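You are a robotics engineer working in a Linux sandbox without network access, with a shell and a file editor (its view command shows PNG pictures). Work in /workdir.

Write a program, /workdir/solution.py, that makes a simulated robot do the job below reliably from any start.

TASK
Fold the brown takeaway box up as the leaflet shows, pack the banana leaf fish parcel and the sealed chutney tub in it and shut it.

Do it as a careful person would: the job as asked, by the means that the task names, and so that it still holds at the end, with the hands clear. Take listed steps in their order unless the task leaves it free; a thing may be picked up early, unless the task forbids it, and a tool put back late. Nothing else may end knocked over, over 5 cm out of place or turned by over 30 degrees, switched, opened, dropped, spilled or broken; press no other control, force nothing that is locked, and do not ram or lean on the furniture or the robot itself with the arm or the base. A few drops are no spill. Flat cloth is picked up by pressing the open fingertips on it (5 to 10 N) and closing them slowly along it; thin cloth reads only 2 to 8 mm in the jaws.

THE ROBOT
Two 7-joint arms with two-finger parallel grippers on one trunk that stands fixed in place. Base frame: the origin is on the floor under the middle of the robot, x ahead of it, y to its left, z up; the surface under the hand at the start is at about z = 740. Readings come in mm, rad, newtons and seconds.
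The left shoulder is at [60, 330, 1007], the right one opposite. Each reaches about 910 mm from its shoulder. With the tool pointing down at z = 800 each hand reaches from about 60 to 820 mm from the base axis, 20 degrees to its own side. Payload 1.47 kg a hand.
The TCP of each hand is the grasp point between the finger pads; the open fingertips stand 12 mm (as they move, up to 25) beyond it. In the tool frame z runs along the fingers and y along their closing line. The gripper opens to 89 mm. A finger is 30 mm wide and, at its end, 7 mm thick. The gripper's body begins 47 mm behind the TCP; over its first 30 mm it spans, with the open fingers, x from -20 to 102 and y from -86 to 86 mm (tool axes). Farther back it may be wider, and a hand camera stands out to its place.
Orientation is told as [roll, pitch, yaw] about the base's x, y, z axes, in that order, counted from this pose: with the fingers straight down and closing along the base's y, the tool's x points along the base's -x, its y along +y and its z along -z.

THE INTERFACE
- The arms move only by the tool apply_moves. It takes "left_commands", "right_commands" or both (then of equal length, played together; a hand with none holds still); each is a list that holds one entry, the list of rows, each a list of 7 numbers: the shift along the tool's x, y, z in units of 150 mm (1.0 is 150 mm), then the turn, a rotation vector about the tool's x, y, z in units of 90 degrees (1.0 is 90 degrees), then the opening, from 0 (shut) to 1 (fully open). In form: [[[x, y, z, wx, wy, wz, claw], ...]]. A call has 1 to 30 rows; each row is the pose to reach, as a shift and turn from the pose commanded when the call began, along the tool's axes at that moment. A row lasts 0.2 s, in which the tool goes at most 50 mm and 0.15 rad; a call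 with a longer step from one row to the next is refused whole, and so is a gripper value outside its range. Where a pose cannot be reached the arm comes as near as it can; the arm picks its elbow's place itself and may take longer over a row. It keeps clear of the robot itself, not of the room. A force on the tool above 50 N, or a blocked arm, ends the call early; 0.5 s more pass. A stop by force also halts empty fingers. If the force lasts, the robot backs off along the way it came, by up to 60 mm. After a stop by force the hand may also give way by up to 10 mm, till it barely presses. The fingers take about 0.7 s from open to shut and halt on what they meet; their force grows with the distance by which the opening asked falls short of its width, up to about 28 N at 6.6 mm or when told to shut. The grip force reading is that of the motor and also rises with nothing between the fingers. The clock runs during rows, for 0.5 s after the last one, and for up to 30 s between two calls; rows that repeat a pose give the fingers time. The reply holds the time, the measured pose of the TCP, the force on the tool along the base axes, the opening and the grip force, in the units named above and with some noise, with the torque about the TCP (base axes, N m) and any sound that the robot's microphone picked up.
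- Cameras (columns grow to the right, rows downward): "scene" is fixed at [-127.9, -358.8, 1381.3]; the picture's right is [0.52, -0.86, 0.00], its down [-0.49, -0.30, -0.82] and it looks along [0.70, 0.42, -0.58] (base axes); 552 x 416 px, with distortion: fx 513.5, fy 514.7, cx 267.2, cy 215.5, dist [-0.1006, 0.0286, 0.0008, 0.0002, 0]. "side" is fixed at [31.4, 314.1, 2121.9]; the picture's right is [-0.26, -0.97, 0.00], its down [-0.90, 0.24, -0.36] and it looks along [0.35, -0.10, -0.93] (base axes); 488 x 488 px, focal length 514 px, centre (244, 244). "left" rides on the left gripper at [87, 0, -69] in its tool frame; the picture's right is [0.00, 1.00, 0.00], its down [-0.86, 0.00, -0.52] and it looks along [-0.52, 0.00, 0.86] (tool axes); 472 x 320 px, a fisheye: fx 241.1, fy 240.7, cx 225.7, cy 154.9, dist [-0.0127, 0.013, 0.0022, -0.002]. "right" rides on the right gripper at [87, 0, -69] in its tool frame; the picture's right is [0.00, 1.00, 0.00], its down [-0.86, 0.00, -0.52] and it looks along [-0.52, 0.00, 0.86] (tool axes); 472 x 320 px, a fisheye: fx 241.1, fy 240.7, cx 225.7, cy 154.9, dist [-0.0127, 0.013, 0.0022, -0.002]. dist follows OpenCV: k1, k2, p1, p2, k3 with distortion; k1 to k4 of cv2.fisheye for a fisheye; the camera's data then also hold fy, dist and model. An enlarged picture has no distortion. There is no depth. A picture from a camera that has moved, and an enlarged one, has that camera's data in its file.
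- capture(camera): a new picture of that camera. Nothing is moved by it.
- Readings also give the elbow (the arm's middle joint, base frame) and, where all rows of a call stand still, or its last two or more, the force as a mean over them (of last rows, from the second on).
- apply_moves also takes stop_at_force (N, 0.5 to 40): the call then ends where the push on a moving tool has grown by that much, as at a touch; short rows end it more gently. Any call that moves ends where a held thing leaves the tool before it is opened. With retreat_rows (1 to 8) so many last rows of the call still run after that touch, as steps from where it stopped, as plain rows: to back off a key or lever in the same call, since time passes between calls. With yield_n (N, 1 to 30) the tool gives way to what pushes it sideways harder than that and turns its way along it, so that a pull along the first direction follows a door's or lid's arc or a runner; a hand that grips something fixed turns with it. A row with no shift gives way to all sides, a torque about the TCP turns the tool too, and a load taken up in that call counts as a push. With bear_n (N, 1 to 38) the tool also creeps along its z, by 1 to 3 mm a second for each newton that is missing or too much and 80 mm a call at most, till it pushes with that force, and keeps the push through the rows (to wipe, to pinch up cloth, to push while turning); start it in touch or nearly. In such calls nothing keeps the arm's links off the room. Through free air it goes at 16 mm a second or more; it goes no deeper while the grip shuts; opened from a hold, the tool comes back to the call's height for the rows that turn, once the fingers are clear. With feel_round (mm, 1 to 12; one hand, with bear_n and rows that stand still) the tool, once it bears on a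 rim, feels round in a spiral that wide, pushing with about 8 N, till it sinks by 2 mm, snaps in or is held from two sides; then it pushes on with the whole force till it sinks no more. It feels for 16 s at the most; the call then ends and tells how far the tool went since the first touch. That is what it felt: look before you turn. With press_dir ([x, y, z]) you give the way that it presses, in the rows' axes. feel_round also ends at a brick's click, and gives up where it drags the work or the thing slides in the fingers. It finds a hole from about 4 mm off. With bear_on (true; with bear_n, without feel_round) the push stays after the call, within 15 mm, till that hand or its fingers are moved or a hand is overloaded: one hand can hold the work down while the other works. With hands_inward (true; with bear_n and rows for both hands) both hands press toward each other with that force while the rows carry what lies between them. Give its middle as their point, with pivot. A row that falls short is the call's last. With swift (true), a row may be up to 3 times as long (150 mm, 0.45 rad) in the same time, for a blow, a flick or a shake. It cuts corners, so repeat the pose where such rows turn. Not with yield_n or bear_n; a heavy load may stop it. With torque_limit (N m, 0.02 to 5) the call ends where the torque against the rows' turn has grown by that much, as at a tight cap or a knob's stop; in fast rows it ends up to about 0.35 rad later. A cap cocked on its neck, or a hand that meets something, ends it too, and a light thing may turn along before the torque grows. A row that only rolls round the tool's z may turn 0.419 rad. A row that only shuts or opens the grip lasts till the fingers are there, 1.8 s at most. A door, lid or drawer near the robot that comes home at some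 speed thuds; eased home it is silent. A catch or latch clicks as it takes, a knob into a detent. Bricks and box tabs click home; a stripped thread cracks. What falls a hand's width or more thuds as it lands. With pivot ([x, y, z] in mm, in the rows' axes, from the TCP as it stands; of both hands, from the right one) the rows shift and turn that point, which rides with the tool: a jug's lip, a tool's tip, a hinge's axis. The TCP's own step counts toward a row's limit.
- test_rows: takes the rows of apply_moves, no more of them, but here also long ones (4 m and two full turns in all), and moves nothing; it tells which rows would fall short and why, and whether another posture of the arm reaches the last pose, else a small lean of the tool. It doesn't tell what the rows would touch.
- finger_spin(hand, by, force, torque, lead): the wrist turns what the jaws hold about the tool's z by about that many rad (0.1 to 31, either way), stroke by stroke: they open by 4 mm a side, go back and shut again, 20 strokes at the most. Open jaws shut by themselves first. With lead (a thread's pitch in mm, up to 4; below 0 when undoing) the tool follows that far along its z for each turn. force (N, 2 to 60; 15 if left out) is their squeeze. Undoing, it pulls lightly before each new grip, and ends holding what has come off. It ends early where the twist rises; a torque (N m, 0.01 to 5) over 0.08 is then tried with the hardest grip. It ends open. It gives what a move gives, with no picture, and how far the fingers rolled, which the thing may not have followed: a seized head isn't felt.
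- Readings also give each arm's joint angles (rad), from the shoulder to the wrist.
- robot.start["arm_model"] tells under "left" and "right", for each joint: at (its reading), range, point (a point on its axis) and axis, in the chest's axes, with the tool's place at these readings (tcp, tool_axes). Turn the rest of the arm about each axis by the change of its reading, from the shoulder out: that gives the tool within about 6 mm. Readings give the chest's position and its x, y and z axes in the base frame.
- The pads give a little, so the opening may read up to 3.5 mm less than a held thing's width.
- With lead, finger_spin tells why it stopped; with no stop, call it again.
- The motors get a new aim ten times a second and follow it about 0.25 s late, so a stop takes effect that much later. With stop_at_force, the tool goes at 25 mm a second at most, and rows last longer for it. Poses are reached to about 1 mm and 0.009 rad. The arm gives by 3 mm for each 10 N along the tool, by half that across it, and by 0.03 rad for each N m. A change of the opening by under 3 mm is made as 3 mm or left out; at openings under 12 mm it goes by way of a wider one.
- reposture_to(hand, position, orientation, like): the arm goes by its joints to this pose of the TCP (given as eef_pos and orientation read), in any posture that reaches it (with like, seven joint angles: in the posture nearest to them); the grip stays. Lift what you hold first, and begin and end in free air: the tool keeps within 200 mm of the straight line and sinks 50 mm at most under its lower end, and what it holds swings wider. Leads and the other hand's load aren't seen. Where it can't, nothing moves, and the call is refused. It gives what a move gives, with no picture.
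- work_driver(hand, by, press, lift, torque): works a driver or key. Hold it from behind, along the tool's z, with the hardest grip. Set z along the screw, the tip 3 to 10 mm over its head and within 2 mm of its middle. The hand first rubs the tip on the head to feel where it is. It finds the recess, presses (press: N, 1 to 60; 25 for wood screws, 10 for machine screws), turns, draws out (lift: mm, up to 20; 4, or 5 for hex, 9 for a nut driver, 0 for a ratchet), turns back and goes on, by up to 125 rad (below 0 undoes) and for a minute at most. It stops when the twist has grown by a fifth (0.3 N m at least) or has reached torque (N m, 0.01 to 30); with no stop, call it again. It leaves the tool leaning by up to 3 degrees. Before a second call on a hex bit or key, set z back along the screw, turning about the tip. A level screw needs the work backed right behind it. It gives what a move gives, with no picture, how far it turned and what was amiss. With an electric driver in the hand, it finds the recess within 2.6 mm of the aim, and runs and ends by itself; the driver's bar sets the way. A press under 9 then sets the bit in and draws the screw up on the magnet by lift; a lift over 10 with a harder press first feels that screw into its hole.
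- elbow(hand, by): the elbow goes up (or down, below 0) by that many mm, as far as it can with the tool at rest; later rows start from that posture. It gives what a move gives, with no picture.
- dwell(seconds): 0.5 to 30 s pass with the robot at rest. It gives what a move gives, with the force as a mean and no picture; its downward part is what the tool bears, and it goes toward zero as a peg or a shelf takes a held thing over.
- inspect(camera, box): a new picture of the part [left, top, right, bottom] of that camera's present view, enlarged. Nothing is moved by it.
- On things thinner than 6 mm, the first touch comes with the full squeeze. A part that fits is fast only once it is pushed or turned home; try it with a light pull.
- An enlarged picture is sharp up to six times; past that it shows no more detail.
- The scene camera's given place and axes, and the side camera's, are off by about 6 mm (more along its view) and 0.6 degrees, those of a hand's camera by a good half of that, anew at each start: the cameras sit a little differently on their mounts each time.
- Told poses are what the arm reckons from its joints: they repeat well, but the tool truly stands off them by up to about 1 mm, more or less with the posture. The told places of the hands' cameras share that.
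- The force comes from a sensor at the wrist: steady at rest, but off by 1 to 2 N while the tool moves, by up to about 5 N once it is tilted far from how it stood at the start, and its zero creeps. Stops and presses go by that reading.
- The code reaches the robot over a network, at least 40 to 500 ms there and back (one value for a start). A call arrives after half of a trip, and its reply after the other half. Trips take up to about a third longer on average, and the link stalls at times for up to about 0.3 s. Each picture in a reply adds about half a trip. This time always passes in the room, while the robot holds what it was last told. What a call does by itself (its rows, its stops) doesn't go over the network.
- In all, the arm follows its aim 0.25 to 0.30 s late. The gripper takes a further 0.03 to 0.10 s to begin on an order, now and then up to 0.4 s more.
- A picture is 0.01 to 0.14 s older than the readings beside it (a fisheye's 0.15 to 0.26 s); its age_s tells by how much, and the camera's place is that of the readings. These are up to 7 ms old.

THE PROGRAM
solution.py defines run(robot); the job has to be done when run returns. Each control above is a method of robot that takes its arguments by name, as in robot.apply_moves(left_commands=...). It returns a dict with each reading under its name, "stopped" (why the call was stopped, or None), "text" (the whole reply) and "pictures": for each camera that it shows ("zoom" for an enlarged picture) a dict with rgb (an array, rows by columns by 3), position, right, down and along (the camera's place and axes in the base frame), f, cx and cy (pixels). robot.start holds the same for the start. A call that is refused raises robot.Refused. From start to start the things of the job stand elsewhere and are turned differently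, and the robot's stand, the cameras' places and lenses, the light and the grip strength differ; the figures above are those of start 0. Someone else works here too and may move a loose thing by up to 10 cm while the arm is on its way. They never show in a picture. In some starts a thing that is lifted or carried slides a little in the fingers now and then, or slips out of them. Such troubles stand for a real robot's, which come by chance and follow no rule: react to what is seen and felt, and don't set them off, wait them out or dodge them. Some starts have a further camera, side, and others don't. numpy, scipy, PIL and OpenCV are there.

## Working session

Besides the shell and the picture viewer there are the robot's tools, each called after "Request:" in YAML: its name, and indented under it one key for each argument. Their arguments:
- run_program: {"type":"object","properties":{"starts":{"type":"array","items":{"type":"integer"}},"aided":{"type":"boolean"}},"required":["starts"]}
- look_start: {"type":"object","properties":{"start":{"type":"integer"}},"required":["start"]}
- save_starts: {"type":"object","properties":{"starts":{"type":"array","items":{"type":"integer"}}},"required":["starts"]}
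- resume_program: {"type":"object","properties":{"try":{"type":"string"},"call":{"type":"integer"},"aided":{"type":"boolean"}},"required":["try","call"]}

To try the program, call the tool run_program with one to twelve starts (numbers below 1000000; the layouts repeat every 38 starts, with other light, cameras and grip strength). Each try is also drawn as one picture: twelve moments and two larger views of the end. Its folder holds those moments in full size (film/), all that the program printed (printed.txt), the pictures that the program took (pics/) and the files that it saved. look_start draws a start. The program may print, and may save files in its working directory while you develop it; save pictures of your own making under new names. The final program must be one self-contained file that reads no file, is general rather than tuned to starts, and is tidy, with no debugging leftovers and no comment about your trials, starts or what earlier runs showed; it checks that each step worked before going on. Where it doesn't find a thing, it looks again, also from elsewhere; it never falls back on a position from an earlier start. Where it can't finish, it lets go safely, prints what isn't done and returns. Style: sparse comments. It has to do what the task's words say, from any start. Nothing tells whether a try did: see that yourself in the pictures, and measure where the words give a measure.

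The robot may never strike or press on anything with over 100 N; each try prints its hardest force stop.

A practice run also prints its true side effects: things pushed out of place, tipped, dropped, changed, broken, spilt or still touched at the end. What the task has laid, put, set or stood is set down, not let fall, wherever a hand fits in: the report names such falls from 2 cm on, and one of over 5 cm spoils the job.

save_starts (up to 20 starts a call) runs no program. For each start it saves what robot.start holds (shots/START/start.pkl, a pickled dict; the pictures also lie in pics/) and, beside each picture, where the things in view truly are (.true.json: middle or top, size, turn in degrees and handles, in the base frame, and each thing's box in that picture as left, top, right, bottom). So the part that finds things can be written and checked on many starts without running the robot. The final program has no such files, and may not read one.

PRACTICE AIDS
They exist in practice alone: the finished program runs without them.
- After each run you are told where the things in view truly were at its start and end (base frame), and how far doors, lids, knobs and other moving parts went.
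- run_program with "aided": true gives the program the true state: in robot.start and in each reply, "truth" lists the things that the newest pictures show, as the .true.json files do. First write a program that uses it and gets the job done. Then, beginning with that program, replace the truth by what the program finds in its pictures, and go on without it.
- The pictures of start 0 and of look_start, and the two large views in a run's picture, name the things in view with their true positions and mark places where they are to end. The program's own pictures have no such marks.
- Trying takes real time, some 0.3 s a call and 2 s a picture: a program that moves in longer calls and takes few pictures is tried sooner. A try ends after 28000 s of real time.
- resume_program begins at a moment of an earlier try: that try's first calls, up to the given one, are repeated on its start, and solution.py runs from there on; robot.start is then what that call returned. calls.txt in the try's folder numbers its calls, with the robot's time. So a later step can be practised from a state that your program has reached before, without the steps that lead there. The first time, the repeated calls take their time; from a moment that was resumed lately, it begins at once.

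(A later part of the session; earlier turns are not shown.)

```bash
cd /workdir; cat src/steps.py
```

```text
PARKS = {'left': (280, 400, -90), 'right': (280, -420, 90)}
SURVEY = [(300, 200, 460, 0, 10), (500, 200, 460, 0, 10), (330, -60, 460, 0, 10),
          (600, 80, 430, 180, 5), (480, 250, 430, 270, 10)]
HIGH = 300


def view(x, y, z, yaw, back):
    """The waypoint that puts a hand's camera here, leaning back toward the vertical."""
    R = rot_z(yaw) @ rot([0, np.radians(back), 0]) @ DOWN
    return vec(x, y, TABLE + z) - R @ (87, 0, -69), R, JAWS


def park(hand):
    x, y, yaw = PARKS[hand]
    return vec(x, y, TABLE + HIGH + 24), rot_z(yaw) @ DOWN, 0


def expect(condition, trouble):
    if not condition:
        raise Failed(trouble)


class Bench:
    """Knows the box and the room, and holds, carries and looks at the box."""

    def __init__(self, robot):
        self.robot, self.rig = robot, Rig(robot)
        self.fix = {hand: np.zeros(6) for hand in SIDE}
        self.box = self.room = self.shots = self.holder = self.load = None
        self.done = set()

    def tip(self, *spot, **how):
        return self.box.tip(*spot, **how)

    def at(self, hand):
        return self.box.local(self.rig.fingertip(hand))

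    def force(self, hand):
        return self.rig.force(hand) @ self.box.R

    def pushing(self, waypoint, force, give):
        """Aims past the waypoint by what the arm yields under this force on the finger."""
        return waypoint[0] - give @ self.box.R @ force, *waypoint[1:]

    def shot(self, hand):
        picture = self.robot.capture(camera=hand)['pictures'][hand]
        return Shot(picture, self.rig.pose(hand), self.rig.width(hand), self.fix[hand])

    def go(self, **goals):
        """Takes the hands over everything to their goals; a hand without one is parked."""
        rig = self.rig
        routes = {hand: rig.route(hand, goals.get(hand, park(hand)), HIGH - 10) for hand in SIDE}
        rig.move_both({hand: route[:-2] for hand, route in routes.items()}, step=48)
        for hand in SIDE:
            crowded = len(goals) == 2 and rig.elbow_out(hand) < -15
            if crowded or abs(rig.last[hand + '_joint angles'][2]) > 1.1:
                with suppress(self.robot.Refused):
                    rig.posture(hand, routes[hand][-3])
        rig.move_both({hand: route[-2:] for hand, route in routes.items()}, step=48)

    def get_ready(self):
        for hand in SIDE:
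            low = park(hand)[0][2] - self.rig.aim[hand][0][2]
            self.rig.move(hand, [self.rig.raised(hand, max(low, 0))])
            self.rig.posture(hand, park(hand))

    def match(self, shots, calibrate=False):
        footprint, edges = shape(self.done)
        for fresh in (False, True)[self.box is None:]:
            start = rough_pose(shots, footprint)[0] if fresh else self.box
            frame, support = fit_pose(shots, start, edges, calibrate)
            if support >= 12:
                self.box, self.shots = frame, shots
                return True
        return False

    def survey(self):
        shots = []
        for spot in SURVEY:
            self.go(left=view(*spot))
            shots.append(self.shot('left'))
        expect(self.match(shots, calibrate=self.room is None), 'the box is not to be found')
        self.fix['left'] = shots[0].fix
        self.room = Room(shots, self.box, shape(self.done)[0])

    def look(self):
        if self.box is None:
            self.get_ready()
            return self.survey()
        for sign in (-1, 1):
            x, y, _ = self.box.world((25 * sign, 75, 0))
            yaw = self.box.yaw + 90 + 90 * sign
            if abs(wrist_angle('left', vec(x, y), yaw) - 180) < 150:
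                self.go(left=view(x, y, 310, yaw, 15))
                if self.match([self.shot('left')]):
                    return None
        return self.survey()

    def card_at(self, points):
        """Whether the last look shows card at most of these box points."""
        card = seen = 0
        for shot in self.shots:
            pixels = shot.project(self.box.world(points))
            clear = shot.read(shot.clear, pixels) > 0.99
            seen += clear.sum()
            card += (clear & (shot.read(shot.warmth, pixels) > 0.2)
                     & (shot.read(shot.light, pixels) > -0.9)).sum()
        return card > 0.5 * seen

    def touch_down(self, hand, x, y, heading):
        """Feels for the bare table and returns its height."""
        self.rig.move(hand, [self.tip(x, y, z, heading) for z in (6, 3, 1.5, 0, -1, -2, -2)])
        z = self.at(hand)[2]
        expect(z < 1.7 and self.force(hand)[2] > 0.8, 'no bare table beside the card')
        return z

    def hold(self, hand, x, y, heading, brace=(0, 0), force=34, tilt=0):
        """Pins the card to the table, already leaning against the push that is to come."""
        top = CARD + 6 * abs(sin(tilt))
        self.rig.move(hand, [self.tip(x, y, top + z, heading, tilt=tilt)
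                             for z in (6, 3, 1, 0, -1, -1.5, -1.5)])
        give, (p, R, _) = self.rig.give(hand), self.rig.aim[hand]
        expect(self.force(hand)[2] < 15, 'the card is not flat under the finger')
        rest, self.holder = (p + give @ self.rig.force(hand), R, 0), hand
        self.rig.move(hand, [self.pushing(rest, f, give) for f in (
            (0, 0, 0.6 * force), (*brace, force), (*brace, force))], step=4)
        expect(self.force(hand)[2] > 0.6 * force, 'the card is not pinned')

    def unhold(self):
        hand, self.holder = self.holder, None
        (aim, R, _), p = self.rig.aim[hand], self.rig.pose(hand)[0]
        self.rig.move(hand, [(q, R, 0) for q in ((aim + p) / 2, p + (0, 0, 1), p + (0, 0, 8))])

    def pinch(self, hand, x, y, heading):
        self.rig.move(hand, [self.tip(x, y, 20, heading, 40)], step=25)
        self.rig.move(hand, [self.tip(x, y, 20, heading)] * 4)
        expect(1 < self.rig.width(hand) < 12, 'the wall is not in the jaws')

    def unpinch(self, hand):
        self.rig.move(hand, [self.rig.raised(hand, z, 34) for z in (0, 0, 0, 60)], step=25)

    def arrange(self, stage):
        """Slides the box, by a wall that stands, to where there is room for the stage."""
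        for _ in range(3):
            footprint = shape(self.done)[0]
            goal = better_pose(self.room, self.box, footprint, stage)
            if goal is None:
                return
            if 'front wall' in self.done:
                grips = [(hand, 0, -83, OUTWARD[hand]) for hand in SIDE]
            else:
                grips = [(hand, 99 * sign, 0, heading) for hand in SIDE for heading in (0, 180)
                         for name, sign in (('right', 1), ('left', -1))
                         if name + ' side' in self.done]
            (hand, x, y, heading), path = best_path(self.room, self.box, footprint, goal, grips)
            self.go(**{hand: self.tip(x, y, 75, heading, 40)})
            self.pinch(hand, x, y, heading)
            if not self.rig.play({hand: [Frame(*pose).tip(x, y, 20, heading) for pose in path]},
                                 step=20, turn=0.07):
                self.box = Frame(*goal)
            self.unpinch(hand)
            self.look()


class Folder(Bench):
    """The folds. Card springs back, so each crease is bent well over and held for a while."""

    def confirm(self, fold, *vacated):
        """Counts the fold as done if a look finds no card at the spots that it should vacate."""
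        self.done.add(fold)
        self.look()
        if any(self.card_at(np.outer(range(-10, 11, 4), (0, 1, 0)) + spot) for spot in vacated):
            self.done.remove(fold)
            raise Failed('the fold has not stayed')

    def bend(self, hand, hinge, heading, length, end, seconds):
        """Cranks a flat panel up by its edge, with the narrow side of the shut fingers."""
        hinge, out = vec(*hinge), vec(sin(heading), -cos(heading))
        z0 = self.touch_down(hand, *(hinge + out * (length + 22)), heading)
        give, offset = self.rig.give(hand), 0

        def edge(angle, radius):
            reach = radius * cos(angle) + CARD / 2 * sin(angle) + 16 + offset
            return self.tip(*(hinge + out * reach),
                            z0 + radius * sin(angle) + CARD / 2 * (1 - cos(angle)), heading)

        def arc(angle, short, inward=0, bear=0):
            lift = interp(angle, [0, 12, 90], [0, 5.5, 4.5])
            force = (*(out * (inward * cos(angle) + lift * sin(angle))),
                     inward * sin(angle) - lift * cos(angle) + bear)
            return self.pushing(edge(angle, length - short), force, give)

        self.rig.move(hand, [arc(0, 0, inward, 3) for inward in (0, 18, 18)], step=3)
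        if self.force(hand)[:2] @ out > 8:
            offset = (self.at(hand)[:2] - hinge) @ out - length - 16
            self.rig.move(hand, [arc(a, interp(a, [0, 45, 70], [0, 1, 6]),
                                     interp(a, [42, 65, 85], [18, 8, 0]))
                                 for a in (0, 3, *range(6, 51, 4), 55, 60, 65, 70, 78, 78)]
                          + [edge(a, length + 9) for a in (75, 75, 45, 10)])
        # Now that the panel stands off the table, the finger gets well under its edge.
        self.rig.move(hand, [arc(a, 7) for a in (*np.arange(end, 32, -9)[::-1], end)], step=12)
        self.rig.wait(seconds)
        bent = self.force(hand)
        self.rig.move(hand, [edge(end - back, length - 7) for back in (20, 40, 65, 75)])
        self.rig.move(hand, [self.rig.raised(hand, 60)])
        expect(norm(bent - self.force(hand)) > 1.2, 'the panel slipped off the finger')

    def fold_panel(self, hand, hinge, heading, length, pin, end, seconds=8):
        out = vec(sin(heading), -cos(heading))
        self.go(**{hand: self.tip(*(hinge + out * (length + 22)), 70, heading),
                   OTHER[hand]: self.tip(*pin[:2], 70, pin[2])})
        self.hold(OTHER[hand], *pin, brace=-5 * out)
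        self.bend(hand, hinge, heading, length, end, seconds)
        self.unhold()

    def first_side(self):
        sign, hand, y, pin_y, heading = first_fold(self.room, self.box)
        self.fold_panel(hand, (99 * sign, y), 90 * sign, 50, (-62 * sign, pin_y, heading), 149)
        self.confirm('right side' if sign > 0 else 'left side', (sign * 143, 0, 0))

    def second_side(self):
        hand = 'left' if 'right side' in self.done else 'right'
        sign = -SIDE[hand]
        self.fold_panel(hand, (99 * sign, 0), 90 * sign, 50, (-62 * sign, 0, -90 * sign), 149)
        self.confirm(hand + ' side', (sign * 143, 0, 0))

    def ears(self, hand):
        sign, heading = -SIDE[hand], OUTWARD[hand]

        def face(end, angle, depth=1.5, z=17, radius=44):
            normal = vec(cos(angle), sin(angle))
            x, y = (radius * vec(-sin(angle), cos(angle)) + normal * (CARD / 2 - depth)
                    + (16, 9) * np.clip(4 * normal, -1, 1))
            return self.tip(sign * (99 + x), end * (83.2 + y), z, heading)

        self.go(**{hand: face(-1, -25, -14, 80, 30),
                   OTHER[hand]: self.tip(-62 * sign, 0, 70, -heading)})
        self.hold(OTHER[hand], -62 * sign, 0, -heading, force=28)
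        for end in (-1, 1):
            # The finger rises as it pushes, which keeps the ear's corner off the base.
            self.rig.move(hand, [face(end, -25, -14, z, 30) for z in (80, 8)]
                          + [face(end, a, z=interp(a, [0, 70], [8, 17]))
                             for a in (*range(-20, 148, 10), 148, 148)], step=25)
            expect(norm(self.force(hand)) < 8, 'an ear is caught')
            self.rig.wait(8)
            self.rig.move(hand, [face(end, a) for a in (133, 118, 100, 90, 80)]
                          + [face(end, 80, -4), face(end, 80, -6, 80)])
        # The ears have pulled the side outward a little.
        self.rig.move(hand, [self.tip(sign * x, 0, z, heading) for x, z in (
            (135, 80), (135, 30), (120, 30), *[(112, 30)] * 8, (130, 30))], step=25)
        self.unhold()
        self.confirm(hand + ' ears', (sign * 104, -120, 35), (sign * 104, 120, 35))

    def hold_base(self, right):
        self.go(left=self.tip(-35, 50, 80, -90, tilt=-15), right=right)
        self.hold('left', -35, 50, -90, force=26, tilt=-15)

    def roll_front(self):
        """Raises the front wall by the blank's end and rolls that end over into the box."""
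        def end(angle, short, drop=0):
            r = 104.4 - short
            return self.tip(15, -86.6 - r * cos(angle) - CARD / 2 * sin(angle) + offset,
                            z0 + max(0.3 * drop, r * sin(angle) - drop), 0)

        def over(wall, top):
            a = wall + top
            y = -86.6 - 50 * cos(wall) - 46 * cos(a) - CARD / 2 * sin(a)
            return self.tip(15, y + offset + interp(a, [175, 205], [0, 24]),
                            z0 + 50 * sin(wall) + 46 * sin(a) + CARD / 2 * (1 - cos(a)), 0)

        move = partial(self.rig.move, 'right')
        self.hold_base(self.tip(15, -216, 80, 0))
        z0, offset = self.touch_down('right', 15, -216, 0), -15.5
        move([self.tip(15, -198.5, z0 - 0.6, 0)] * 2, step=4)
        if self.force('right')[1] < -4:
            # A light first lift sets the crease, so that the finger can get under the edge.
            offset = self.at('right')[1] + 191
            move([end(a, interp(a, [0, 15, 30], [8, 5.5, 4.5]))
                  for a in (1, 2.5, 4, *range(6, 31, 3))])
            self.rig.wait(4)
            move([end(a, 3) for a in (24, 18, 12)] + [self.tip(15, -216, z, 0) for z in (16, z0 + 3)])
        move([end(a, interp(a, [8, 20, 33, 48, 70], [3, 6, 11, 14, 15]), 10)
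              for a in (7, 7, 10, 13, 16, 20, 24, 28, 33, 38, 43, 48, 55, 62, 70)], step=8)
        for part in ([(58, 50), (72, 48), (88, 46)], [(90, 60), (90, 75)], [(90, 90), (90, 102)],
                     [(90, 114), (90, 126)], [(90, 136), (90, 145)]):
            move([over(*angles) for angles in part], step=7)
            expect(norm(self.force('right')) < 22, 'the inner wall is caught')
        self.rig.wait(6)
        bent = self.force('right')
        move([over(86, 116), over(80, 90), over(65, 70), self.tip(15, -95, 125, 0)])
        expect(norm(bent - self.force('right')) > 1, 'the front wall slipped off the finger')
        self.unhold()
        self.confirm('front roll', (0, -175, 0))

    def front_wall(self):
        """Squeezes the inner wall against the outer one and presses its tabs into their slots."""
        def jaws(y, z, width, tilt, order=None):
            p, R, _ = self.tip(20, y + width / 2 * cos(tilt), z + width / 2 * sin(tilt), 90,
                               width, tilt)
            return p, R, width if order is None else order

        def squeeze(waypoints, turn):
            # The wall may seem to leave the jaws as it folds.
            if self.rig.play({'right': waypoints}, 4, turn):
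                self.rig.play({'right': waypoints[-1:]}, 4, turn)
            expect(norm(self.force('right')) < 30, 'the inner wall is caught')

        move, width = partial(self.rig.move, 'right'), partial(self.rig.width, 'right')
        self.hold_base(jaws(-132, 96, 86, 26))
        move([jaws(-132, 26, 86, 26)])
        move([jaws(-112, 32, 86, 27)] + [jaws(-89, 40, 86, 28)] * 2 + [jaws(-89, 40, 48, 28)] * 3,
             step=10)
        for part in ([(-89, 34, 48, 20), (-89, 26, 47, 14)], [(-88.5, 20, 43, 9), (-88, 14, 35, 2)]):
            squeeze([jaws(*spot) for spot in part], 0.05)
        # Leaning outward as they shut, the pads lift the tabs along over the base.
        for opening in (30, 22, 20, 20):
            squeeze([jaws(-91, 9, opening, -7)] * 3, 0.05)
            for tilt in (-7, -4, -1, 2, 4):
                squeeze([jaws(-88 + min(tilt, 0) / 2, 9, width(), tilt, 0)] * 4, 0.03)
            squeeze([jaws(-88, 9, width(), 0, 0)] * 4, 0.03)
            down = width() < 10.5
            if down:
                break
        move([self.tip(20, -83, z, 90, 88) for z in (12,) * 5 + (90,)])
        expect(down, 'the inner wall is not down')
        move([self.tip(20, -80, z, 90) for z in (70, 70, 58)])
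        move([self.tip(20, -80, z, 90) for z in (53, 50, 50, 46, 46, 42, 42, 42)], step=2)
        move([self.tip(20, -80, 70, 90)])
        expect(self.rig.clicks >= 2, 'the tabs have not clicked home')
        self.unhold()
        self.confirm('front wall')

    def flap(self):
        # Left half bent, the flap later presses on the front wall and keeps the lid shut.
        self.fold_panel('left', (-15, 299.3), 180, 41.2, (25, 175, 90), 103, 4)
        self.confirm('flap')

    def wing(self, hand):
        sign = -SIDE[hand]
        self.fold_panel(hand, (94.4 * sign, 232), 90 * sign, 41.8, (-55 * sign, 232, -90 * sign),
                        155)
        self.confirm(hand + ' wing', (sign * 130, 232, 0))

    def back_wall(self):
        """Swings back wall and lid up together, by the left wing."""
        def wing(angle, width=3, back=0):
            p, R, _ = self.tip(-94.4, 86.6 + 108.4 * cos(angle) - 15 * sin(angle),
                               CARD / 2 + 108.4 * sin(angle) + 15 * cos(angle), 0, width,
                               interp(angle, [0, 88], [-35, 45]))
            return p - R[:, 2] * back, R, width if width > 3 else 0

        self.go(left=wing(0, 36, 70), right=self.tip(55, -83, 75, 90, 40))
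        self.pinch('right', 55, -83, 90)
        self.rig.move('left', [wing(0, 36)], step=20)
        self.rig.move('left', [wing(0)] * 4)
        expect(1 < self.rig.width('left') < 6, 'the wing is not in the jaws')
        self.rig.move('left', [wing(a) for a in (*range(10, 81, 10), 88)], step=10, turn=0.08)
        self.rig.wait(8)
        expect(self.rig.width('left') > 1, 'the wing slipped out')
        self.rig.move('left', [wing(a) for a in (80, 70, 60, 50, 42)], step=10, turn=0.08)
        self.rig.move('left', [wing(42, 36)] * 3 + [wing(42, 36, 60), self.tip(-94, 120, 220, 0, 36)])
        self.unpinch('right')
        self.confirm('back wall')

    def lid(self):
        """The left hand swings the lid over while the right keeps the box and tucks the flap."""
        def stop(y, z):
            return self.tip(0, y, z, 90, tilt=15)

        def rim(angle):
            return self.tip(0, 102.6 + 212 * cos(angle) + CARD / 2 * sin(angle),
                            212 * sin(angle) - 18, 180)

        def top(angle, radius=140):
            return self.tip(0, 102.6 - radius * sin(angle) + CARD / 2 * cos(angle),
                            50 + radius * cos(angle) + CARD / 2 * (1 + sin(angle)), 180)

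        move = self.rig.move
        self.go(left=self.tip(0, 305, 200, 180), right=stop(-110, 90))
        move('right', [stop(-100, 30), stop(-95.5, 30)], step=25)
        move('left', [self.tip(0, 305, 110, 180)] + [rim(a) for a in (36, 42, 46, *range(50, 91, 5))]
             + [top(a) for a in range(4, 41, 4)], step=25)
        move('right', [stop(-135, 58), stop(-135, 90)], step=20)
        move('left', [top(*spot) for spot in ((44,), (48,), (52,), (56,), (60, 120), (62, 100),
                                              (64, 80), (66, 60), (69, 60))], step=12)
        # The finger goes the way of the flap's edge, so that nothing has to slide.
        move('right', [stop(-68 - 42 * cos(a), 100 - 42 * sin(a))
                       for a in (10, 20, 30, 40, 50, 60, 68, 75, 75)], step=4)
        expect(norm(self.force('right')) < 10, 'the flap is caught')
        for angle in (75, 80, 84):
            move('left', [top(angle, 60)] * 2, step=2)
            expect(norm(self.force('left')) < 20, 'the lid is caught')
        move('right', [stop(-110, 58), self.tip(100, -140, 100, 90)], step=20)
        move('left', [top(84, 60), top(82, 90), top(82, 135)], step=10)
        for angle in (86, 88, 90):
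            move('left', [top(angle, 135)] * 3, step=3)
            expect(norm(self.force('left')) < 15, 'the lid is caught')
        self.rig.wait(8)
        move('left', [self.tip(0, -32, 70, 180)], step=3)
        self.confirm('lid')
        x, y, _ = self.box.world((-220, -20, 0))
        self.go(left=view(x, y, 230, self.box.yaw, -12))
        self.shots = [self.shot('left')]
        if self.card_at([(95, y, 63) for y in range(-55, -14, 4)]):
            self.done.remove('lid')
            raise Failed('it has sprung open')
```

```bash
cd /workdir; cat src/main.py; cat src/x_log.py
```

```text
SEARCH = [[(300, -200, 380, 0, 0), (480, -460, 380, 90, 0), (690, -220, 350, 180, 0)],
          [(330, -50, 380, 0, 0), (420, -280, 380, 90, 0), (650, -100, 330, 180, 0)],
          [(330, -400, 380, 0, 0), (560, -520, 330, 90, 0), (690, -380, 350, 180, 0)]]

# How each thing is found and within what reach it is checked, the fingertips' height on it,
# the opening that holds it gently, and its place in the box: X and the headings that suit.
Thing = namedtuple('Thing', 'find reach height grip x headings')
THINGS = {'parcel': Thing(find_parcel, 100, 9, 45, -36, (0, 180)),
          'tub': Thing(find_tub, 46, 16, 46, 45, (90,))}


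def around(point, reach):
    return Grid(2, *((v - reach, v + reach) for v in point[:2]))


class Job(Folder):
    def wrist(self, waypoint):
        return wrist_angle('right', waypoint[0][:2], bearing((waypoint[1] @ DOWN)[:, 0]))

    def grasp(self, name, frame, z, width):
        """The waypoint over a thing, with the camera away from the box and the wrist free."""
        def merit(waypoint):
            outward = waypoint[1][:, 0] @ self.box.R[:, 0]
            return outward - max(0, abs(self.wrist(waypoint) - 180) - 155)

        if name == 'tub':
            frame = Frame(*frame.pose[:2], self.box.yaw + 90)
        return *max((frame.tip(0, 0, z, heading, 52) for heading in (0, 180)), key=merit)[:2], width

    def hover(self, name):
        """Finds the thing, brings the hand over it and makes sure that it is still there."""
        thing = THINGS[name]
        for spots in SEARCH:
            shots = []
            for spot in spots:
                self.go(right=view(*spot))
                shots.append(self.shot('right'))
            far = thing.find(shots, Grid(2, (self.room.edge + 15, 850), (-620, 320)))
            if far:
                self.go(right=self.grasp(name, far, 75, 80))
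                near = thing.find([self.shot('right')], around(far.origin, thing.reach))
                if near and norm(near.origin - far.origin) < 22:
                    return Frame(*(2 * near.pose[:2] + far.pose[:2]) / 3, near.yaw)
        raise Failed('it is not to be seen')

    def pick(self, name):
        thing, frame, rig = THINGS[name], self.hover(name), self.rig
        rig.travel('right', self.grasp(name, frame, 62, 80))
        rig.move('right', [self.grasp(name, frame, thing.height, 80)] * 2, step=3, stop_at_force=5)
        rig.move('right', [rig.raised('right', 0, w) for w in (60, 56, 56, *[thing.grip] * 4)])
        self.load = name
        rig.move('right', [rig.raised('right', z) for z in (2, 6, 13, 22, 31, 38, 42)])
        expect(self.holding(), 'it is not in the jaws')

    def holding(self):
        return self.load and self.rig.last['right_grip_force'] > 3

    def set_down(self):
        """Lowers the load till it rests, then lets go."""
        p, R, width = self.rig.aim['right']
        for z, step in ((30, 4), (4, 1.25)):
            goal = vec(*p[:2], min(p[2], TABLE + z + tip_length(52))), R, width
            if self.rig.play({'right': [goal]}, step, stop_at_force=3.5):
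                break
        self.load = None
        self.rig.move('right', [self.rig.raised('right', z, 66) for z in (0, 0, 0, 10, 80)], step=20)

    def packed(self, name):
        frame = THINGS[name].find(self.shots, around(self.box.origin, 130))
        return frame and (np.abs(self.box.local(frame.origin)[:2]) < (76, 56)).all()

    def pack(self, name):
        thing, rig = THINGS[name], self.rig

        def over(x, y, z):
            return *self.tip(x, y, thing.height + z, heading, 52)[:2], thing.grip

        self.pick(name)
        now = self.wrist(rig.aim['right'])
        heading = min(thing.headings, key=lambda h: abs(self.wrist(self.tip(0, 0, 0, h)) - now))
        # It is carried low, and lifted over the wall at the last.
        low = [over(175, -10, 42)] if self.at('right')[0] > 160 else []
        for goal in [*low, over(175 if low else thing.x, -10, 72), over(thing.x, 5, 72)]:
            rig.move('right', rig.route('right', goal)[:-1], step=18, turn=0.1)
            expect(self.holding(), 'it slipped out')
        self.set_down()
        self.look()
        expect(self.packed(name), 'it is not in its place')

    def back_off(self):
        """Lets go of whatever is held and lifts both hands, the pinning one last."""
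        if self.holding():
            self.set_down()
        self.load = None
        for hand in sorted(SIDE, key=lambda hand: hand == self.holder):
            if hand == self.holder:
                self.unhold()
            width = self.rig.width(hand)
            width = 0 if width < 1 else min(width + 20, JAWS)
            self.rig.play({hand: [self.rig.raised(hand, z, width) for z in (0, 0, 0, 70)]}, 15)

    def attempt(self, name, stage, work):
        for again in range(3):
            try:
                if again or self.box is None:
                    self.look()
                if stage:
                    self.arrange(stage)
                work()
                return True
            except (Failed, self.robot.Refused) as trouble:
                print(f'{name}: {trouble}')
                with suppress(Failed, self.robot.Refused):
                    self.back_off()
        return False

    def steps(self):
        return [('first side', None, self.first_side),
                ('second side', 'ears', self.second_side),
                ('left ears', 'ears', lambda: self.ears('left')),
                ('right ears', 'ears', lambda: self.ears('right')),
                ('front roll', 'front', self.roll_front),
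                ('front wall', 'front', self.front_wall),
                ('flap', 'lid', self.flap),
                ('left wing', 'lid', lambda: self.wing('left')),
                ('right wing', 'lid', lambda: self.wing('right')),
                ('back wall', 'lid', self.back_wall),
                ('parcel', 'pack', lambda: self.pack('parcel')),
                ('tub', 'pack', lambda: self.pack('tub')),
                ('lid', 'pack', self.lid)]


def run(robot):
    job = Job(robot)
    steps = job.steps()
    while steps and job.attempt(*steps[0]):
        steps.pop(0)
    with suppress(Failed, robot.Refused):
        job.go()
    if steps:
        print('Not done:', ', '.join(name for name, *_ in steps))


import pickle as _pk, sys as _sys, os as _os, re as _re
np.set_printoptions(precision=1,suppress=True,linewidth=200)
_LOG=open('log.txt','w'); _SHOTS=[]; _J={}; _T={}
def L(*a): print(*a,file=_LOG,flush=True)
def _angles(T):
    return ' '.join(sorted('%s=%d'%(''.join(w[0] for w in n.replace('brown takeaway box ','').split()).upper(),t['now']) for n,t in T.items() if abs(t.get('now',0))>=1))
def _tpose(T):
    b=T.get('brown takeaway box')
    if not b: return None
    yaw=b['yaw']
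    for n,k in (('lid',0),('back wall',0),('front wall',180)):
        n='brown takeaway box '+n
        if n in T:
            a=T[n]['axis']; y=np.degrees(np.arctan2(a[1],a[0]))+k; yaw=yaw+wrap(y-yaw); break
    return vec(*b['centre'][:2],yaw)
def _where():
    f=_sys._getframe(2); out=[]
    while f and len(out)<2:
        n=f.f_code.co_name
        if n not in ('move','move_both','_go','play','travel','go','wait','_play','_wait','<lambda>','_shot','_match'): out.append('%s:%d'%(n,f.f_lineno))
        f=f.f_back
    return '<'.join(out)
def _state(hands):
    j=_J['job']; r=j.rig
    if j.box is None: return ''
    return ' '.join('%s%s F%s w%.1f g%.0f'%(h[0].upper(),j.at(h),j.force(h),r.width(h),r.last[h+'_grip_force']) for h in SIDE if h in hands or h==j.holder)
def _extra(r):
    return [l for l in r['text'].split('\n') if l and not _re.match(r'(left|right)_|time|chest|(left|right) joints allow|stops so far',l) and 'changed by as much' not in l]
_note0=Rig.note
def _note(self,r):
    _note0(self,r); _J['n']=_J.get('n',0)+1; e=_extra(r)
    if e: L('    !!',e,*([r['left_joint angles'],r['right_joint angles']] if 'out of reach' in r['text'] else []))
Rig.note=_note
def _el(r):
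    o=[]
    for h in SIDE:
        d=r.aim[h][0][:2]-shoulder(h); d/=norm(d); q=r.last[h+'_joint angles']
        o.append('%.0f(%.1f,%.1f)'%((r.last[h+'_elbow'][:2]-shoulder(h))@vec(-d[1],d[0])*SIDE[h],q[2],q[6]))
    return 'el '+' '.join(o)
_le0=Rig.posture
def _le(self,h,g):
    a=_el(self)
    try: _le0(self,h,g)
    except Exception as e: L('  posture refused',e); raise
    L('  %.0f'%self.last['time'],'posture',h,a,'->',_el(self))
Rig.posture=_le
_go0=Bench.go
def _go(self,**g):
    _go0(self,**g)
    if HOVER and 'left' in g and g['left'][0][2]<TABLE+160: self.shot('left')
Bench.go=_go
HOVER=True
def _wrapfind(name,key):
    f0=THINGS[name].find
    def f(shots,grid):
        r=f0(shots,grid); t=next((s['T'][key] for s in _SHOTS[::-1] if key in s['T']),None)
        L('  find',name,'#%d'%(len(_SHOTS)-1),len(shots),r and r.pose,'err',t and r and (r.pose[:2]-t['centre'][:2],round(float(wrap(2*(r.yaw-t['yaw']))/2))),t and t['centre'])
        if HELP and len(shots)>1 and t and (not r or norm(r.pose[:2]-t['centre'][:2])>15): L('  HELPED'); return Frame(*t['centre'][:2],t['yaw'])
        return r
    THINGS[name]=THINGS[name]._replace(find=f)
_wrapfind('parcel','banana leaf fish parcel'); _wrapfind('tub','sealed chutney tub')
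HELP=True
_play0=Rig.play
def _play(self,paths,*a,**k):
    try: return _play0(self,paths,*a,**k)
    finally:
        w=_where()
        go=_sys._getframe(2).f_code.co_name=='go'
        if not(go and len(next(iter(paths.values())))>2): L('  %.0f'%self.last['time'],w,'' if w.startswith(('look','survey')) else _state(paths),_el(self) if go else '')
Rig.play=_play
_wait0=Rig.wait
def _wait(self,s): _wait0(self,s); L('  %.0f'%self.last['time'],'wait',_state(SIDE))
Rig.wait=_wait
def _shot(self,hand):
    c=self.robot.capture(camera=hand); T={t['name']:t for t in c.get('truth') or []}; _T.clear(); _T.update(T); p=c['pictures'][hand]
    _SHOTS.append(dict(hand=hand,pic=p,tool=self.rig.pose(hand),width=self.rig.width(hand),fix=self.fix[hand].copy(),T=T,done=set(self.done),box=self.box and self.box.pose,where=_where(),t=self.rig.last['time']))
    _pk.dump(_SHOTS[-1],open('shots.pkl','ab'))
    return Shot(p,self.rig.pose(hand),self.rig.width(hand),self.fix[hand])
Bench.shot=_shot
_fit0=fit_pose
def fit_pose(shots,frame,edges,calibrate=False):
    f,s=_fit0(shots,frame,edges,calibrate); t=_tpose(_T)
    L('  fit #%d'%(len(_SHOTS)-1),f.pose,'sup %.0f'%s,'moved',f.pose-frame.pose,'err',None if t is None else f.pose-t,_angles(_T),shots[0].fix if calibrate else '')
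    return f,s
_init0=Bench.__init__
def _init(self,robot): _init0(self,robot); _J['job']=self
Bench.__init__=_init
_att0=Job.attempt
def _att(self,name,*a):
    L('==',name,'t=%.1f'%self.rig.last['time'])
    if self.box: _pk.dump(dict(name=name,t=self.rig.last['time'],box=self.box.pose,done=set(self.done),fix=self.fix,clicks=self.rig.clicks,aim=dict(self.rig.aim),start={k:self.robot.start.get(k) for k in ('arm_model','chest position')}),open('states.pkl','ab'))
    return _att0(self,name,*a)
Job.attempt=_att
_back0=Job.back_off
def _back(self):
    L('  FAILED',_sys.exc_info()[1]); _J['fails']=_J.get('fails',0)+1
    if _J['fails']>MAXFAIL: raise SystemError('dev stop')
    _back0(self)
Job.back_off=_back
_bp0=best_path
def best_path(room,frame,fp,goal,grips):
    g,p=_bp0(room,frame,fp,goal,grips); L('  carry',goal,g,'edge',room.edge,'outline %.0f hand %.0f'%(outline_slack(room,p,fp).min(),hand_slack(room,p,*g).min())); return g,p
_room0=Room.__init__
def _room(self,*a): _room0(self,*a); _pk.dump((self.edge,np.float16(self.any),np.float16(self.tall)),open('room.pkl','wb'))
Room.__init__=_room
MAXFAIL=2
_run0=run
def run(robot):
    try: _run0(robot)
    except SystemError: pass
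```

```bash
cd /workdir; cat src/vision.py src/room.py src/plan.py
```

```text
CARD = 2.9
RIM = -79.6


def shape(done):
    """The box's footprint after these folds, and its straight edges with their heights."""
    halves, edges = [], []
    for name, sign in (('right', 1), ('left', -1)):
        if 'front wall' in done:
            half = [(0, -88), (100.5, -88), (100.5, 88)]
            lines = [(0, RIM, 88, RIM, 53), (100.5, -70, 100.5, 70, 51)]
        elif 'front roll' in done:
            half, lines = [(0, -120), (100.5, -120), (100.5, 88)], []
        else:
            half = [(0, -192), (95, -192), (95, -142)]
            lines = [(0, -192.2, 30, -192.2, CARD), (95, -187, 95, -150, CARD)]
            if name + ' side' in done:
                half += [(101, -141), (101, 141)]
            else:
                half += [(149, -142), (149, 141)]
                lines += [(149, -76, 149, 76, CARD)]
        if 'lid' in done:
            half += [(0, 88)]
            lines = [lines[1], (88, 88, 0, 88, 53)]
        elif 'back wall' in done:
            half += [(100, 270), (0, 270)]
        else:
            if name + ' wing' in done:
                half += [(96, 143), (96, 299)]
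            else:
                half += [(95, 143), (110, 151), (127, 173), (136, 189), (136, 277), (94, 293)]
                lines += [(136, 194, 136, 272, CARD), (131, 279, 100, 291, CARD)]
            if 'flap' in done:
                half += [(85, 322), (0, 322)]
            else:
                half += [(89, 300), (78, 342), (0, 342)]
                lines += [(87.3, 305, 79, 337, CARD), (72, 341.8, 0, 341.8, CARD)]
        halves.append(vec(*half)[::sign] * (sign, 1))
        edges += [(*(vec(sign * a, b, 0), vec(sign * c, d, 0))[::sign], z)
                  for a, b, c, d, z in lines]
    return np.vstack(halves), edges


class Grid:
    """A raster of the table top."""

    def __init__(self, cell, x=(100, 1100), y=(-650, 700)):
        self.cell, self.corner = cell, vec(x[0], y[0])
        self.x, self.y = np.meshgrid(np.arange(*x, cell), np.arange(*y, cell), indexing='ij')

    def points(self, height=0):
        return np.dstack([self.x, self.y, np.full(self.x.shape, TABLE + height)])

    def index(self, xy):
        return (np.asarray(xy)[..., :2] - self.corner) / self.cell

    def fill(self, polygon):
        mask = np.zeros(self.x.shape, np.uint8)
        cv2.fillPoly(mask, [np.int32(self.index(polygon)[:, ::-1] * 16)], 1, shift=4)
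        return mask > 0

    def distance(self, mask):
        """Signed distance to the mask, below zero inside it."""
        return self.cell * (ndimage.distance_transform_edt(~mask)
                            - ndimage.distance_transform_edt(mask))

    def read(self, image, xy):
        return ndimage.map_coordinates(image, np.moveaxis(self.index(xy), -1, 0), order=1,
                                       mode='nearest')


class Shot:
    """A hand camera's picture. fix is the camera's shift and turn on its mount."""

    def __init__(self, picture, tool, width, fix):
        self.camera, self.fix = picture, fix
        self.position = np.array(picture['position'])
        self.axes = np.array([picture[k] for k in ('right', 'down', 'along')]).T
        smooth = cv2.GaussianBlur(picture['rgb'].astype(np.float32), (0, 0), 0.7)
        red, green, blue = np.moveaxis(np.log(smooth + 4), 2, 0)
        self.clear = self.unhidden(tool, width)
        light, warmth = (red + green + blue) / 3, red - blue
        # Colours are logarithms, counted from the table top: the most of what is bright and pale.
        table = self.clear & (light > np.percentile(light[self.clear], 90) - 0.35)
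        table &= warmth < np.percentile(warmth[table], 20) + 0.17
        self.light, self.warmth, self.green = (
            c - np.median(c[table]) for c in (light, warmth, green - red))

    def unhidden(self, tool, width):
        mask = np.zeros(self.camera['rgb'].shape[:2], np.uint8)
        end = tip_length(width)
        blocks = [((-17, 17), (width / 2 - 2, width / 2 + 14), (end - 46, end + 1)),
                  ((-14, 14), (width / 4 + 8, width / 2 + 26), (-60, end - 40)),
                  ((-22, 22), (-55, 55), (-66, -46))]
        for block in blocks:
            cloud = np.stack(np.meshgrid(*(np.linspace(*r, 5) for r in block)), -1).reshape(-1, 3)
            for side in (-1, 1):
                pixels = self.project(tool[0] + (cloud * (1, side, 1)) @ tool[1].T)
                cv2.fillConvexPoly(mask, cv2.convexHull(np.int32(pixels)), 1)
        v, u = np.indices(mask.shape)
        c = self.camera
        return (mask == 0) & (np.hypot(u - c['cx'], v - c['cy']) < c['f'])

    def project(self, points, fix=None):
        c, fix = self.camera, self.fix if fix is None else fix
        d = ((points - self.position) @ self.axes - fix[:3]) @ rot(np.radians(fix[3:]))
        across = norm(d[..., :2], axis=-1) + 1e-9
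        t = np.minimum(np.arctan2(across, d[..., 2]), 1.4)
        t = t * np.polyval([*c['dist'][::-1], 1], t * t)
        return d[..., :2] * (t / across)[..., None] * (c['f'], c['fy']) + (c['cx'], c['cy'])

    @staticmethod
    def read(image, pixels):
        return ndimage.map_coordinates(np.float32(image), np.moveaxis(pixels, -1, 0)[::-1], order=1)

    def plan(self, grid, height=0):
        """The picture laid on a level plane: where it shows that, then light, warmth and green."""
        pixels = self.project(grid.points(height))
        seen = self.read(self.clear, pixels) > 0.99
        return seen, *(self.read(c, pixels) for c in (self.light, self.warmth, self.green))


def rough_pose(shots, footprint):
    """Slides the footprint over what is card brown; returns the best frame and its match."""
    grid = Grid(8)
    brown = count = 0
    for shot in shots:
        seen, light, warmth, _ = shot.plan(grid)
        card = (warmth > 0.18) & (warmth < 0.7)
        seen &= light > -0.9
        brown, count = brown + seen * np.where(card, 1.0, -1.0), count + seen
    brown = np.float32(brown / np.maximum(count, 1))
    patch, best = Grid(8, (-400, 401), (-400, 401)), (-np.inf, None)
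    for yaw in range(-180, 180, 4):
        inside = patch.fill(footprint @ rot_z(yaw)[:2, :2].T)
        kernel = np.float32(2.0 * inside - ndimage.binary_dilation(inside, iterations=4))
        score = cv2.filter2D(brown, -1, kernel, borderType=cv2.BORDER_CONSTANT)
        score /= np.abs(kernel).sum()
        i = np.unravel_index(score.argmax(), score.shape)
        if score[i] > best[0]:
            best = score[i], Frame(grid.x[i], grid.y[i], yaw)
    return best[::-1]


def edge_matches(shot, frame, edges, reach):
    """For points on the edges, where the picture goes over from card to table.

    The front wall may overhang the table, so it is found by its top against its dim inner face.
    """
    points, along = [], []
    for a, b, z in edges:
        d = (b - a) / norm(b - a)
        outside = a[1] != RIM and (frame.local(shot.position) - a) @ (d[1], -d[0], 0) > 0
        run = np.linspace(a, b, int(norm(b - a) / 5) + 2) + (0, 0, 0 if outside else z)
        points += list(run)
        along += [d] * len(run)
    points, along = np.array(points), np.array(along)
    pixels = shot.project(frame.world(points))
    tangent = shot.project(frame.world(points + along)) - pixels
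    normal = tangent[:, ::-1] * (-1, 1) / norm(tangent, axis=1)[:, None]
    offsets = np.arange(-reach - 4, reach + 4.1, 0.5)
    line = pixels[:, None] + offsets[:, None] * normal[:, None]
    warmth, light = shot.read(shot.warmth, line), shot.read(shot.light, line)
    rim = points[:, 1] == RIM
    fall = -ndimage.gaussian_filter1d(np.where(rim[:, None], -light, warmth), 2, axis=1, order=1)
    card = ndimage.minimum_filter1d(warmth, 9, axis=1) > 0.15
    fall[rim] *= card[rim]
    i, k = np.arange(len(line)), fall[:, 8:-8].argmax(axis=1) + 8
    before, peak, after = (fall[i, k + j] for j in (-1, 0, 1))
    shift = np.clip((after - before) / np.maximum(4 * peak - 2 * (before + after), 1e-6), -1, 1)
    found = pixels + (offsets[k] + shift / 2)[:, None] * normal
    step = warmth[i, k - 7] - warmth[i, k + 7]
    visible = shot.read(shot.clear, line).min(axis=1) > 0.99
    gain = light[i, k + 6] - light[i, k - 6]
    good = visible & np.where(rim, card[i, k] & (gain > 0.1),
                              (step > 0.16) & (step < 0.7) & (gain > -0.4))
    return points[good], found[good], normal[good], along[good, :2]


def fit_pose(shots, frame, edges, calibrate=False):
    """Fits the edges to the pictures, and with calibrate the camera's fix too.

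    Returns the frame and the number of edge points that pin its weakest direction.
    """
    x = np.r_[frame.pose, shots[0].fix][:9 if calibrate else 3]
    for reach in (16, 8, 4, 3):
        matches = [edge_matches(s, Frame(*x[:3]), edges, reach) for s in shots]
        ways = np.vstack([m[3] for m in matches])
        if len(ways) < 20:
            return frame, 0

        def misses(x):
            pose, fix = Frame(*x[:3]), x[3:] if calibrate else None
            return np.concatenate([((s.project(pose.world(p), fix) - found) * n).sum(axis=1)
                                   for s, (p, found, n, _) in zip(shots, matches)])

        x = least_squares(lambda x: np.r_[misses(x), x[3:6] / 4, x[6:] / 0.4], x,
                          loss='cauchy', f_scale=reach / 4).x
        if calibrate:
            for shot in shots:
                shot.fix = x[3:]
    ways = ways[np.abs(misses(x)) < 1.2]
    return Frame(*x[:3]), np.linalg.eigvalsh(ways.T @ ways)[0]


def leaf_green(light, warmth, green):
    return (2 * green + warmth > 0.2) & (green > 0.04) & (light > -1.8)


def find_parcel(shots, grid):
    """A frame on the green block with X along its width, or None."""
    for shot in shots:
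        seen, *colours = shot.plan(grid, 28)
        leaf = ndimage.binary_opening(seen & leaf_green(*colours))
        leaf = grid.distance(grid.distance(leaf) < 7) < -7
        labels, count = ndimage.label(ndimage.binary_opening(leaf, iterations=3))
        if not count:
            continue
        leaf = labels == np.bincount(labels[labels > 0]).argmax()
        centre, size, angle = cv2.minAreaRect(np.float32(np.c_[grid.x[leaf], grid.y[leaf]]))
        if not (80 < max(size) < 140 and 30 < min(size) < 80):
            continue
        angle += 90 * (size[0] > size[1])
        # Seen aslant, the sides and their mirror image widen the block toward the camera.
        centre = vec(*centre)
        for way, extra in ((angle, min(size) - 52), (angle + 90, max(size) - 100)):
            way = vec(cos(way), sin(way))
            slant = np.clip((centre - shot.position[:2]) @ way / 50, -1, 1)
            centre += way * slant * max(extra, 0) / 2
        return Frame(*centre, angle)
    return None


def roundness(shot, grid):
    """How much each spot looks like the middle of the tub's plain, pale, round lid."""
    seen, light, warmth, green = shot.plan(grid, 33)
    gx, gy = (ndimage.gaussian_filter([light, 2 * green], (0, 1, 1), order=order) / grid.cell
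              for order in ((0, 1, 0), (0, 0, 1)))
    xx, yy, xy = ((a * b).sum(axis=0) for a, b in ((gx, gx), (gy, gy), (gx, gy)))
    scale = seen / (xx + yy + 0.006 ** 2)
    patch = Grid(grid.cell, (-32, 33), (-32, 33))
    radius = np.hypot(patch.x, patch.y) + 1e-6
    nx, ny = patch.x / radius, patch.y / radius
    ring, disc = np.exp(-((radius - 25.5) / 2) ** 2), radius < 17

    def mean(image, weight, factor=1):
        return cv2.filter2D(np.float32(image), -1, np.float32(weight * factor / weight.sum()),
                            borderType=cv2.BORDER_CONSTANT)

    score = (mean(xx * scale, ring, nx * nx - ny * ny / 2) + mean(xy * scale, ring, 3 * nx * ny)
             + mean(yy * scale, ring, ny * ny - nx * nx / 2))
    plain = seen & (xx + yy < 0.04 ** 2) & (warmth < 0.22) & (light > -1.3)
    return score * mean(plain, disc) ** 2


def find_tub(shots, grid):
    """A frame on the tub, or None. With several pictures, the best two have to agree."""
    scores = [roundness(shot, grid) for shot in shots]
    if len(scores) > 1:
        scores = np.sort([ndimage.maximum_filter(score, 5) for score in scores], axis=0)[-2:]
    score = ndimage.gaussian_filter(np.mean(scores, axis=0), 0.5)
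    i = np.unravel_index(score.argmax(), score.shape)
    # The wider the search, the surer the match has to be.
    least = 0.4 if np.ptp(grid.x) < 100 else 0.63
    return Frame(grid.x[i], grid.y[i], 0) if score[i] > least else None


class Room:
    """Where the table's near edge is, and how far any spot is from the things around."""

    def __init__(self, shots, frame, footprint):
        grid = self.grid = Grid(4)
        own = grid.distance(grid.fill(spread(frame.pose, footprint))) < 9
        plans = [shot.plan(grid) for shot in shots]
        self.edge = self.near_edge(plans, own)
        votes = count = leaf = 0
        for shot, (seen, *colours) in zip(shots, plans):
            offset = grid.points() - shot.position
            seen = seen & (norm(offset[..., :2], axis=2) < -1.7 * offset[..., 2])
            seen &= grid.x > self.edge + 12
            sharp = ((ndimage.gaussian_gradient_magnitude(shot.light, 1) > 0.035)
                     | (ndimage.gaussian_gradient_magnitude(shot.warmth, 1) > 0.022))
            sharp = (shot.read(sharp, shot.project(grid.points())) > 0.5) & seen & ~own
            votes, count = votes + seen * self.solid(sharp), count + seen
            leaf = leaf + seen * leaf_green(*colours)
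        things = (votes >= 0.5 * count) & (grid.x > self.edge + 12) & ~own
        things = ndimage.binary_opening(things, iterations=2)
        leaf = ndimage.binary_opening(things & (leaf >= np.maximum(0.5 * count, 1)), iterations=2)
        tray = grid.distance(leaf) < 130 if leaf.any() else leaf
        things |= grid.x < 140
        self.any, self.tall = grid.distance(things), grid.distance(things & ~tray & (grid.x > 140))

    def near_edge(self, plans, own):
        table = count = 0
        for seen, light, warmth, _ in plans:
            seen = seen & ~own & (np.abs(self.grid.y) < 400)
            pale = (light > -0.7) & (warmth < 0.2)
            table, count = table + (seen & pale).sum(axis=1), count + seen.sum(axis=1)
        share = (table + 0.5) / (count + 1)
        return self.grid.x[np.cumsum(share[:110] - 0.5).argmin(), 0] + 2

    def solid(self, sharp):
        labels, _ = ndimage.label(sharp, np.ones((3, 3)))
        sharp = sharp & (np.bincount(labels.ravel())[labels] > 12)
        grown = ndimage.binary_fill_holes(self.grid.distance(sharp) < 36)
        return self.grid.distance(grown) < -36


REACH = 705
OUTWARD = {'left': -90, 'right': 90}

# What a stage needs: the base's setback from the table's edge, the spots where a hand works
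# (hand, X, Y, heading, on the table), and left and right spots with the gap between the arms.
STAGES = {
    'ears': (60, [(hand, -SIDE[hand] * x, y, OUTWARD[hand], touch) for hand in SIDE
                  for x, y, touch in ((171, 0, True), (142, 95, False), (125, 135, False),
                                      (142, -95, False), (125, -135, False))],
             [((-62, 0), (60, -55), 78), ((-60, -55), (62, 0), 78)]),
    'front': (90, [('right', 15, -216, 0, True), ('left', -35, 100, -90, False)],
              [((-35, 50), (15, -70), 73)]),
    'lid': (20, [('left', -158, 232, -90, True), ('right', 158, 232, 90, True),
                 ('left', -15, 364, 180, True), ('left', -94, 195, 0, False),
                 ('right', 55, -83, 90, False)],
            [((-15, 300), (25, 175), 68)]),
    'pack': (80, [('left', 0, 305, 180, False), ('right', 0, -135, 90, False),
                  ('right', 125, 200, 90, True)],
             [((0, 58), (0, -81), 73)]),
}


def spread(poses, points):
    """Box points in the base frame, for each of many poses."""
    x, y = np.array(points, float).T
    c, s = cos(poses[..., 2:]), sin(poses[..., 2:])
    return np.stack([poses[..., :1] + c * x - s * y, poses[..., 1:2] + s * x + c * y], -1)


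def hand_slack(room, poses, hand, x, y, heading, touch=False):
    """How many mm are to spare around an upright hand at this box point."""
    stalk = vec(sin(heading), -cos(heading))
    tip, camera = np.moveaxis(spread(poses, [(x, y), (x, y) + 95 * stalk]), -2, 0)
    out = norm(tip - shoulder(hand), axis=-1)
    wrist = wrist_angle(hand, tip, poses[..., 2] + 90 + heading)
    slack = [room.grid.read(room.tall, tip) - 60, room.grid.read(room.tall, camera) - 30,
             REACH - out, out - 200, tip[..., 0] - 195, 3 * (170 - np.abs(wrist - 180))]
    if touch:
        slack += [room.grid.read(room.any, tip) - 20, tip[..., 0] - room.edge - 12]
    return np.min(slack, axis=0)


def arm_gap(poses, left, right):
    """The gap between the arms seen from above, below zero where they cross."""
    tips = np.moveaxis(spread(poses, [left, right]), -2, 0)
    gaps = []
    for hand, own, other in zip(SIDE, tips, tips[::-1]):
        arm, other = own - shoulder(hand), other - shoulder(hand)
        k = np.clip((arm * other).sum(axis=-1) / (arm * arm).sum(axis=-1), 0, 1)
        crossed = (k < 1) & (SIDE[hand] * wrap(bearing(other) - bearing(arm)) > 0)
        gaps.append(norm(other - k[..., None] * arm, axis=-1) * np.where(crossed, -1, 1))
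    return np.minimum(*gaps)


def outline_slack(room, poses, footprint):
    points = np.vstack([np.linspace(a, b, int(norm(b - a) / 25) + 1, endpoint=False)
                        for a, b in zip(footprint, np.roll(footprint, -1, axis=0))])
    return room.grid.read(room.any, spread(poses, points)).min(axis=-1)


def first_fold(room, frame):
    """How to fold a side where the blank lies: sign, lifter, its Y, the holder's Y and heading."""
    def merit(choice):
        sign, hand, y, off, turn = choice
        pose, hold = frame.pose[None], (-62 * sign, y + off)
        slack = [hand_slack(room, pose, OTHER[hand], *hold, turn - 90 * sign, True)]
        for x in (171, 125, 78):
            slack += [hand_slack(room, pose, hand, sign * x, y, 90 * sign, x > 150),
                      arm_gap(pose, *((sign * x, y), hold)[::SIDE[hand]]) - 100]
        return min(np.min(slack), 30) - 0.1 * abs(y) - 0.3 * abs(off) - 0.1 * abs(turn)

    sign, hand, y, off, turn = max(product((1, -1), SIDE, (0, -30, 30, -60, 60), (0, -40, 40),
                                           (0, -45, 45)), key=merit)
    return sign, hand, y, y + off, turn - 90 * sign


def better_pose(room, frame, footprint, stage):
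    """Where the box should go for this stage, or None if it will do where it is."""
    poses = np.stack(np.meshgrid(np.arange(260, 640, 10.), np.arange(-120, 260, 10.),
                                 np.arange(-114, -65, 4.)), -1).reshape(-1, 3)
    poses = np.vstack([frame.pose, poses])
    setback, spots, pairs = STAGES[stage]
    slack = np.min([outline_slack(room, poses, footprint), poses[:, 0] - room.edge - setback,
                    outline_slack(room, (poses + frame.pose) / 2, footprint) + 35]
                   + [hand_slack(room, poses, *spot) for spot in spots]
                   + [arm_gap(poses, left, right) - gap for left, right, gap in pairs], axis=0)
    merit = (np.minimum(slack, 18) - 0.5 * np.abs(wrap(poses[:, 2] + 90))
             - 0.02 * norm(poses[:, :2] - frame.pose[:2], axis=1) - 0.02 * np.abs(poses[:, 1] - 80))
    return None if merit[0] > merit.max() - 8 else poses[merit.argmax()]


def best_path(room, frame, footprint, goal, grips):
    """The grip and the poses by which to slide the box to the goal, around other things."""
    k = np.linspace(0, 1, 25)[:, None]
    line = frame.pose + k * vec(*(goal - frame.pose)[:2], wrap(goal[2] - frame.yaw))
    waves = sin(180 * k * (1, 2, 3)) / (1, 2, 3)
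    rng, bend = np.random.default_rng(0), np.zeros((3, 3))
    for scale in (1, 1, 0.7, 0.5, 0.3, 0.2, 0.1):
        bends = bend + rng.normal(size=(150, 3, 3)) * (60, 60, 20) * scale
        bends[0] = bend
        paths = line + waves @ bends
        length = norm(np.diff(paths, axis=1) * (1, 1, 3), axis=2).sum(axis=1)
        box = np.minimum(outline_slack(room, paths, footprint), paths[..., 0] - room.edge - 10)
        hands = np.array([hand_slack(room, paths, *grip) for grip in grips])
        cost = (length + (np.maximum(15 - box, 0) ** 2).sum(axis=1)
                + (np.maximum(20 - hands, 0) ** 2).sum(axis=2)
                + vec(*(40 * SIDE[grip[0]] * np.sign(grip[1]) for grip in grips))[:, None])
        grip, best = np.unravel_index(cost.argmin(), cost.shape)
        bend = bends[best]
    return grips[grip], paths[best]
```

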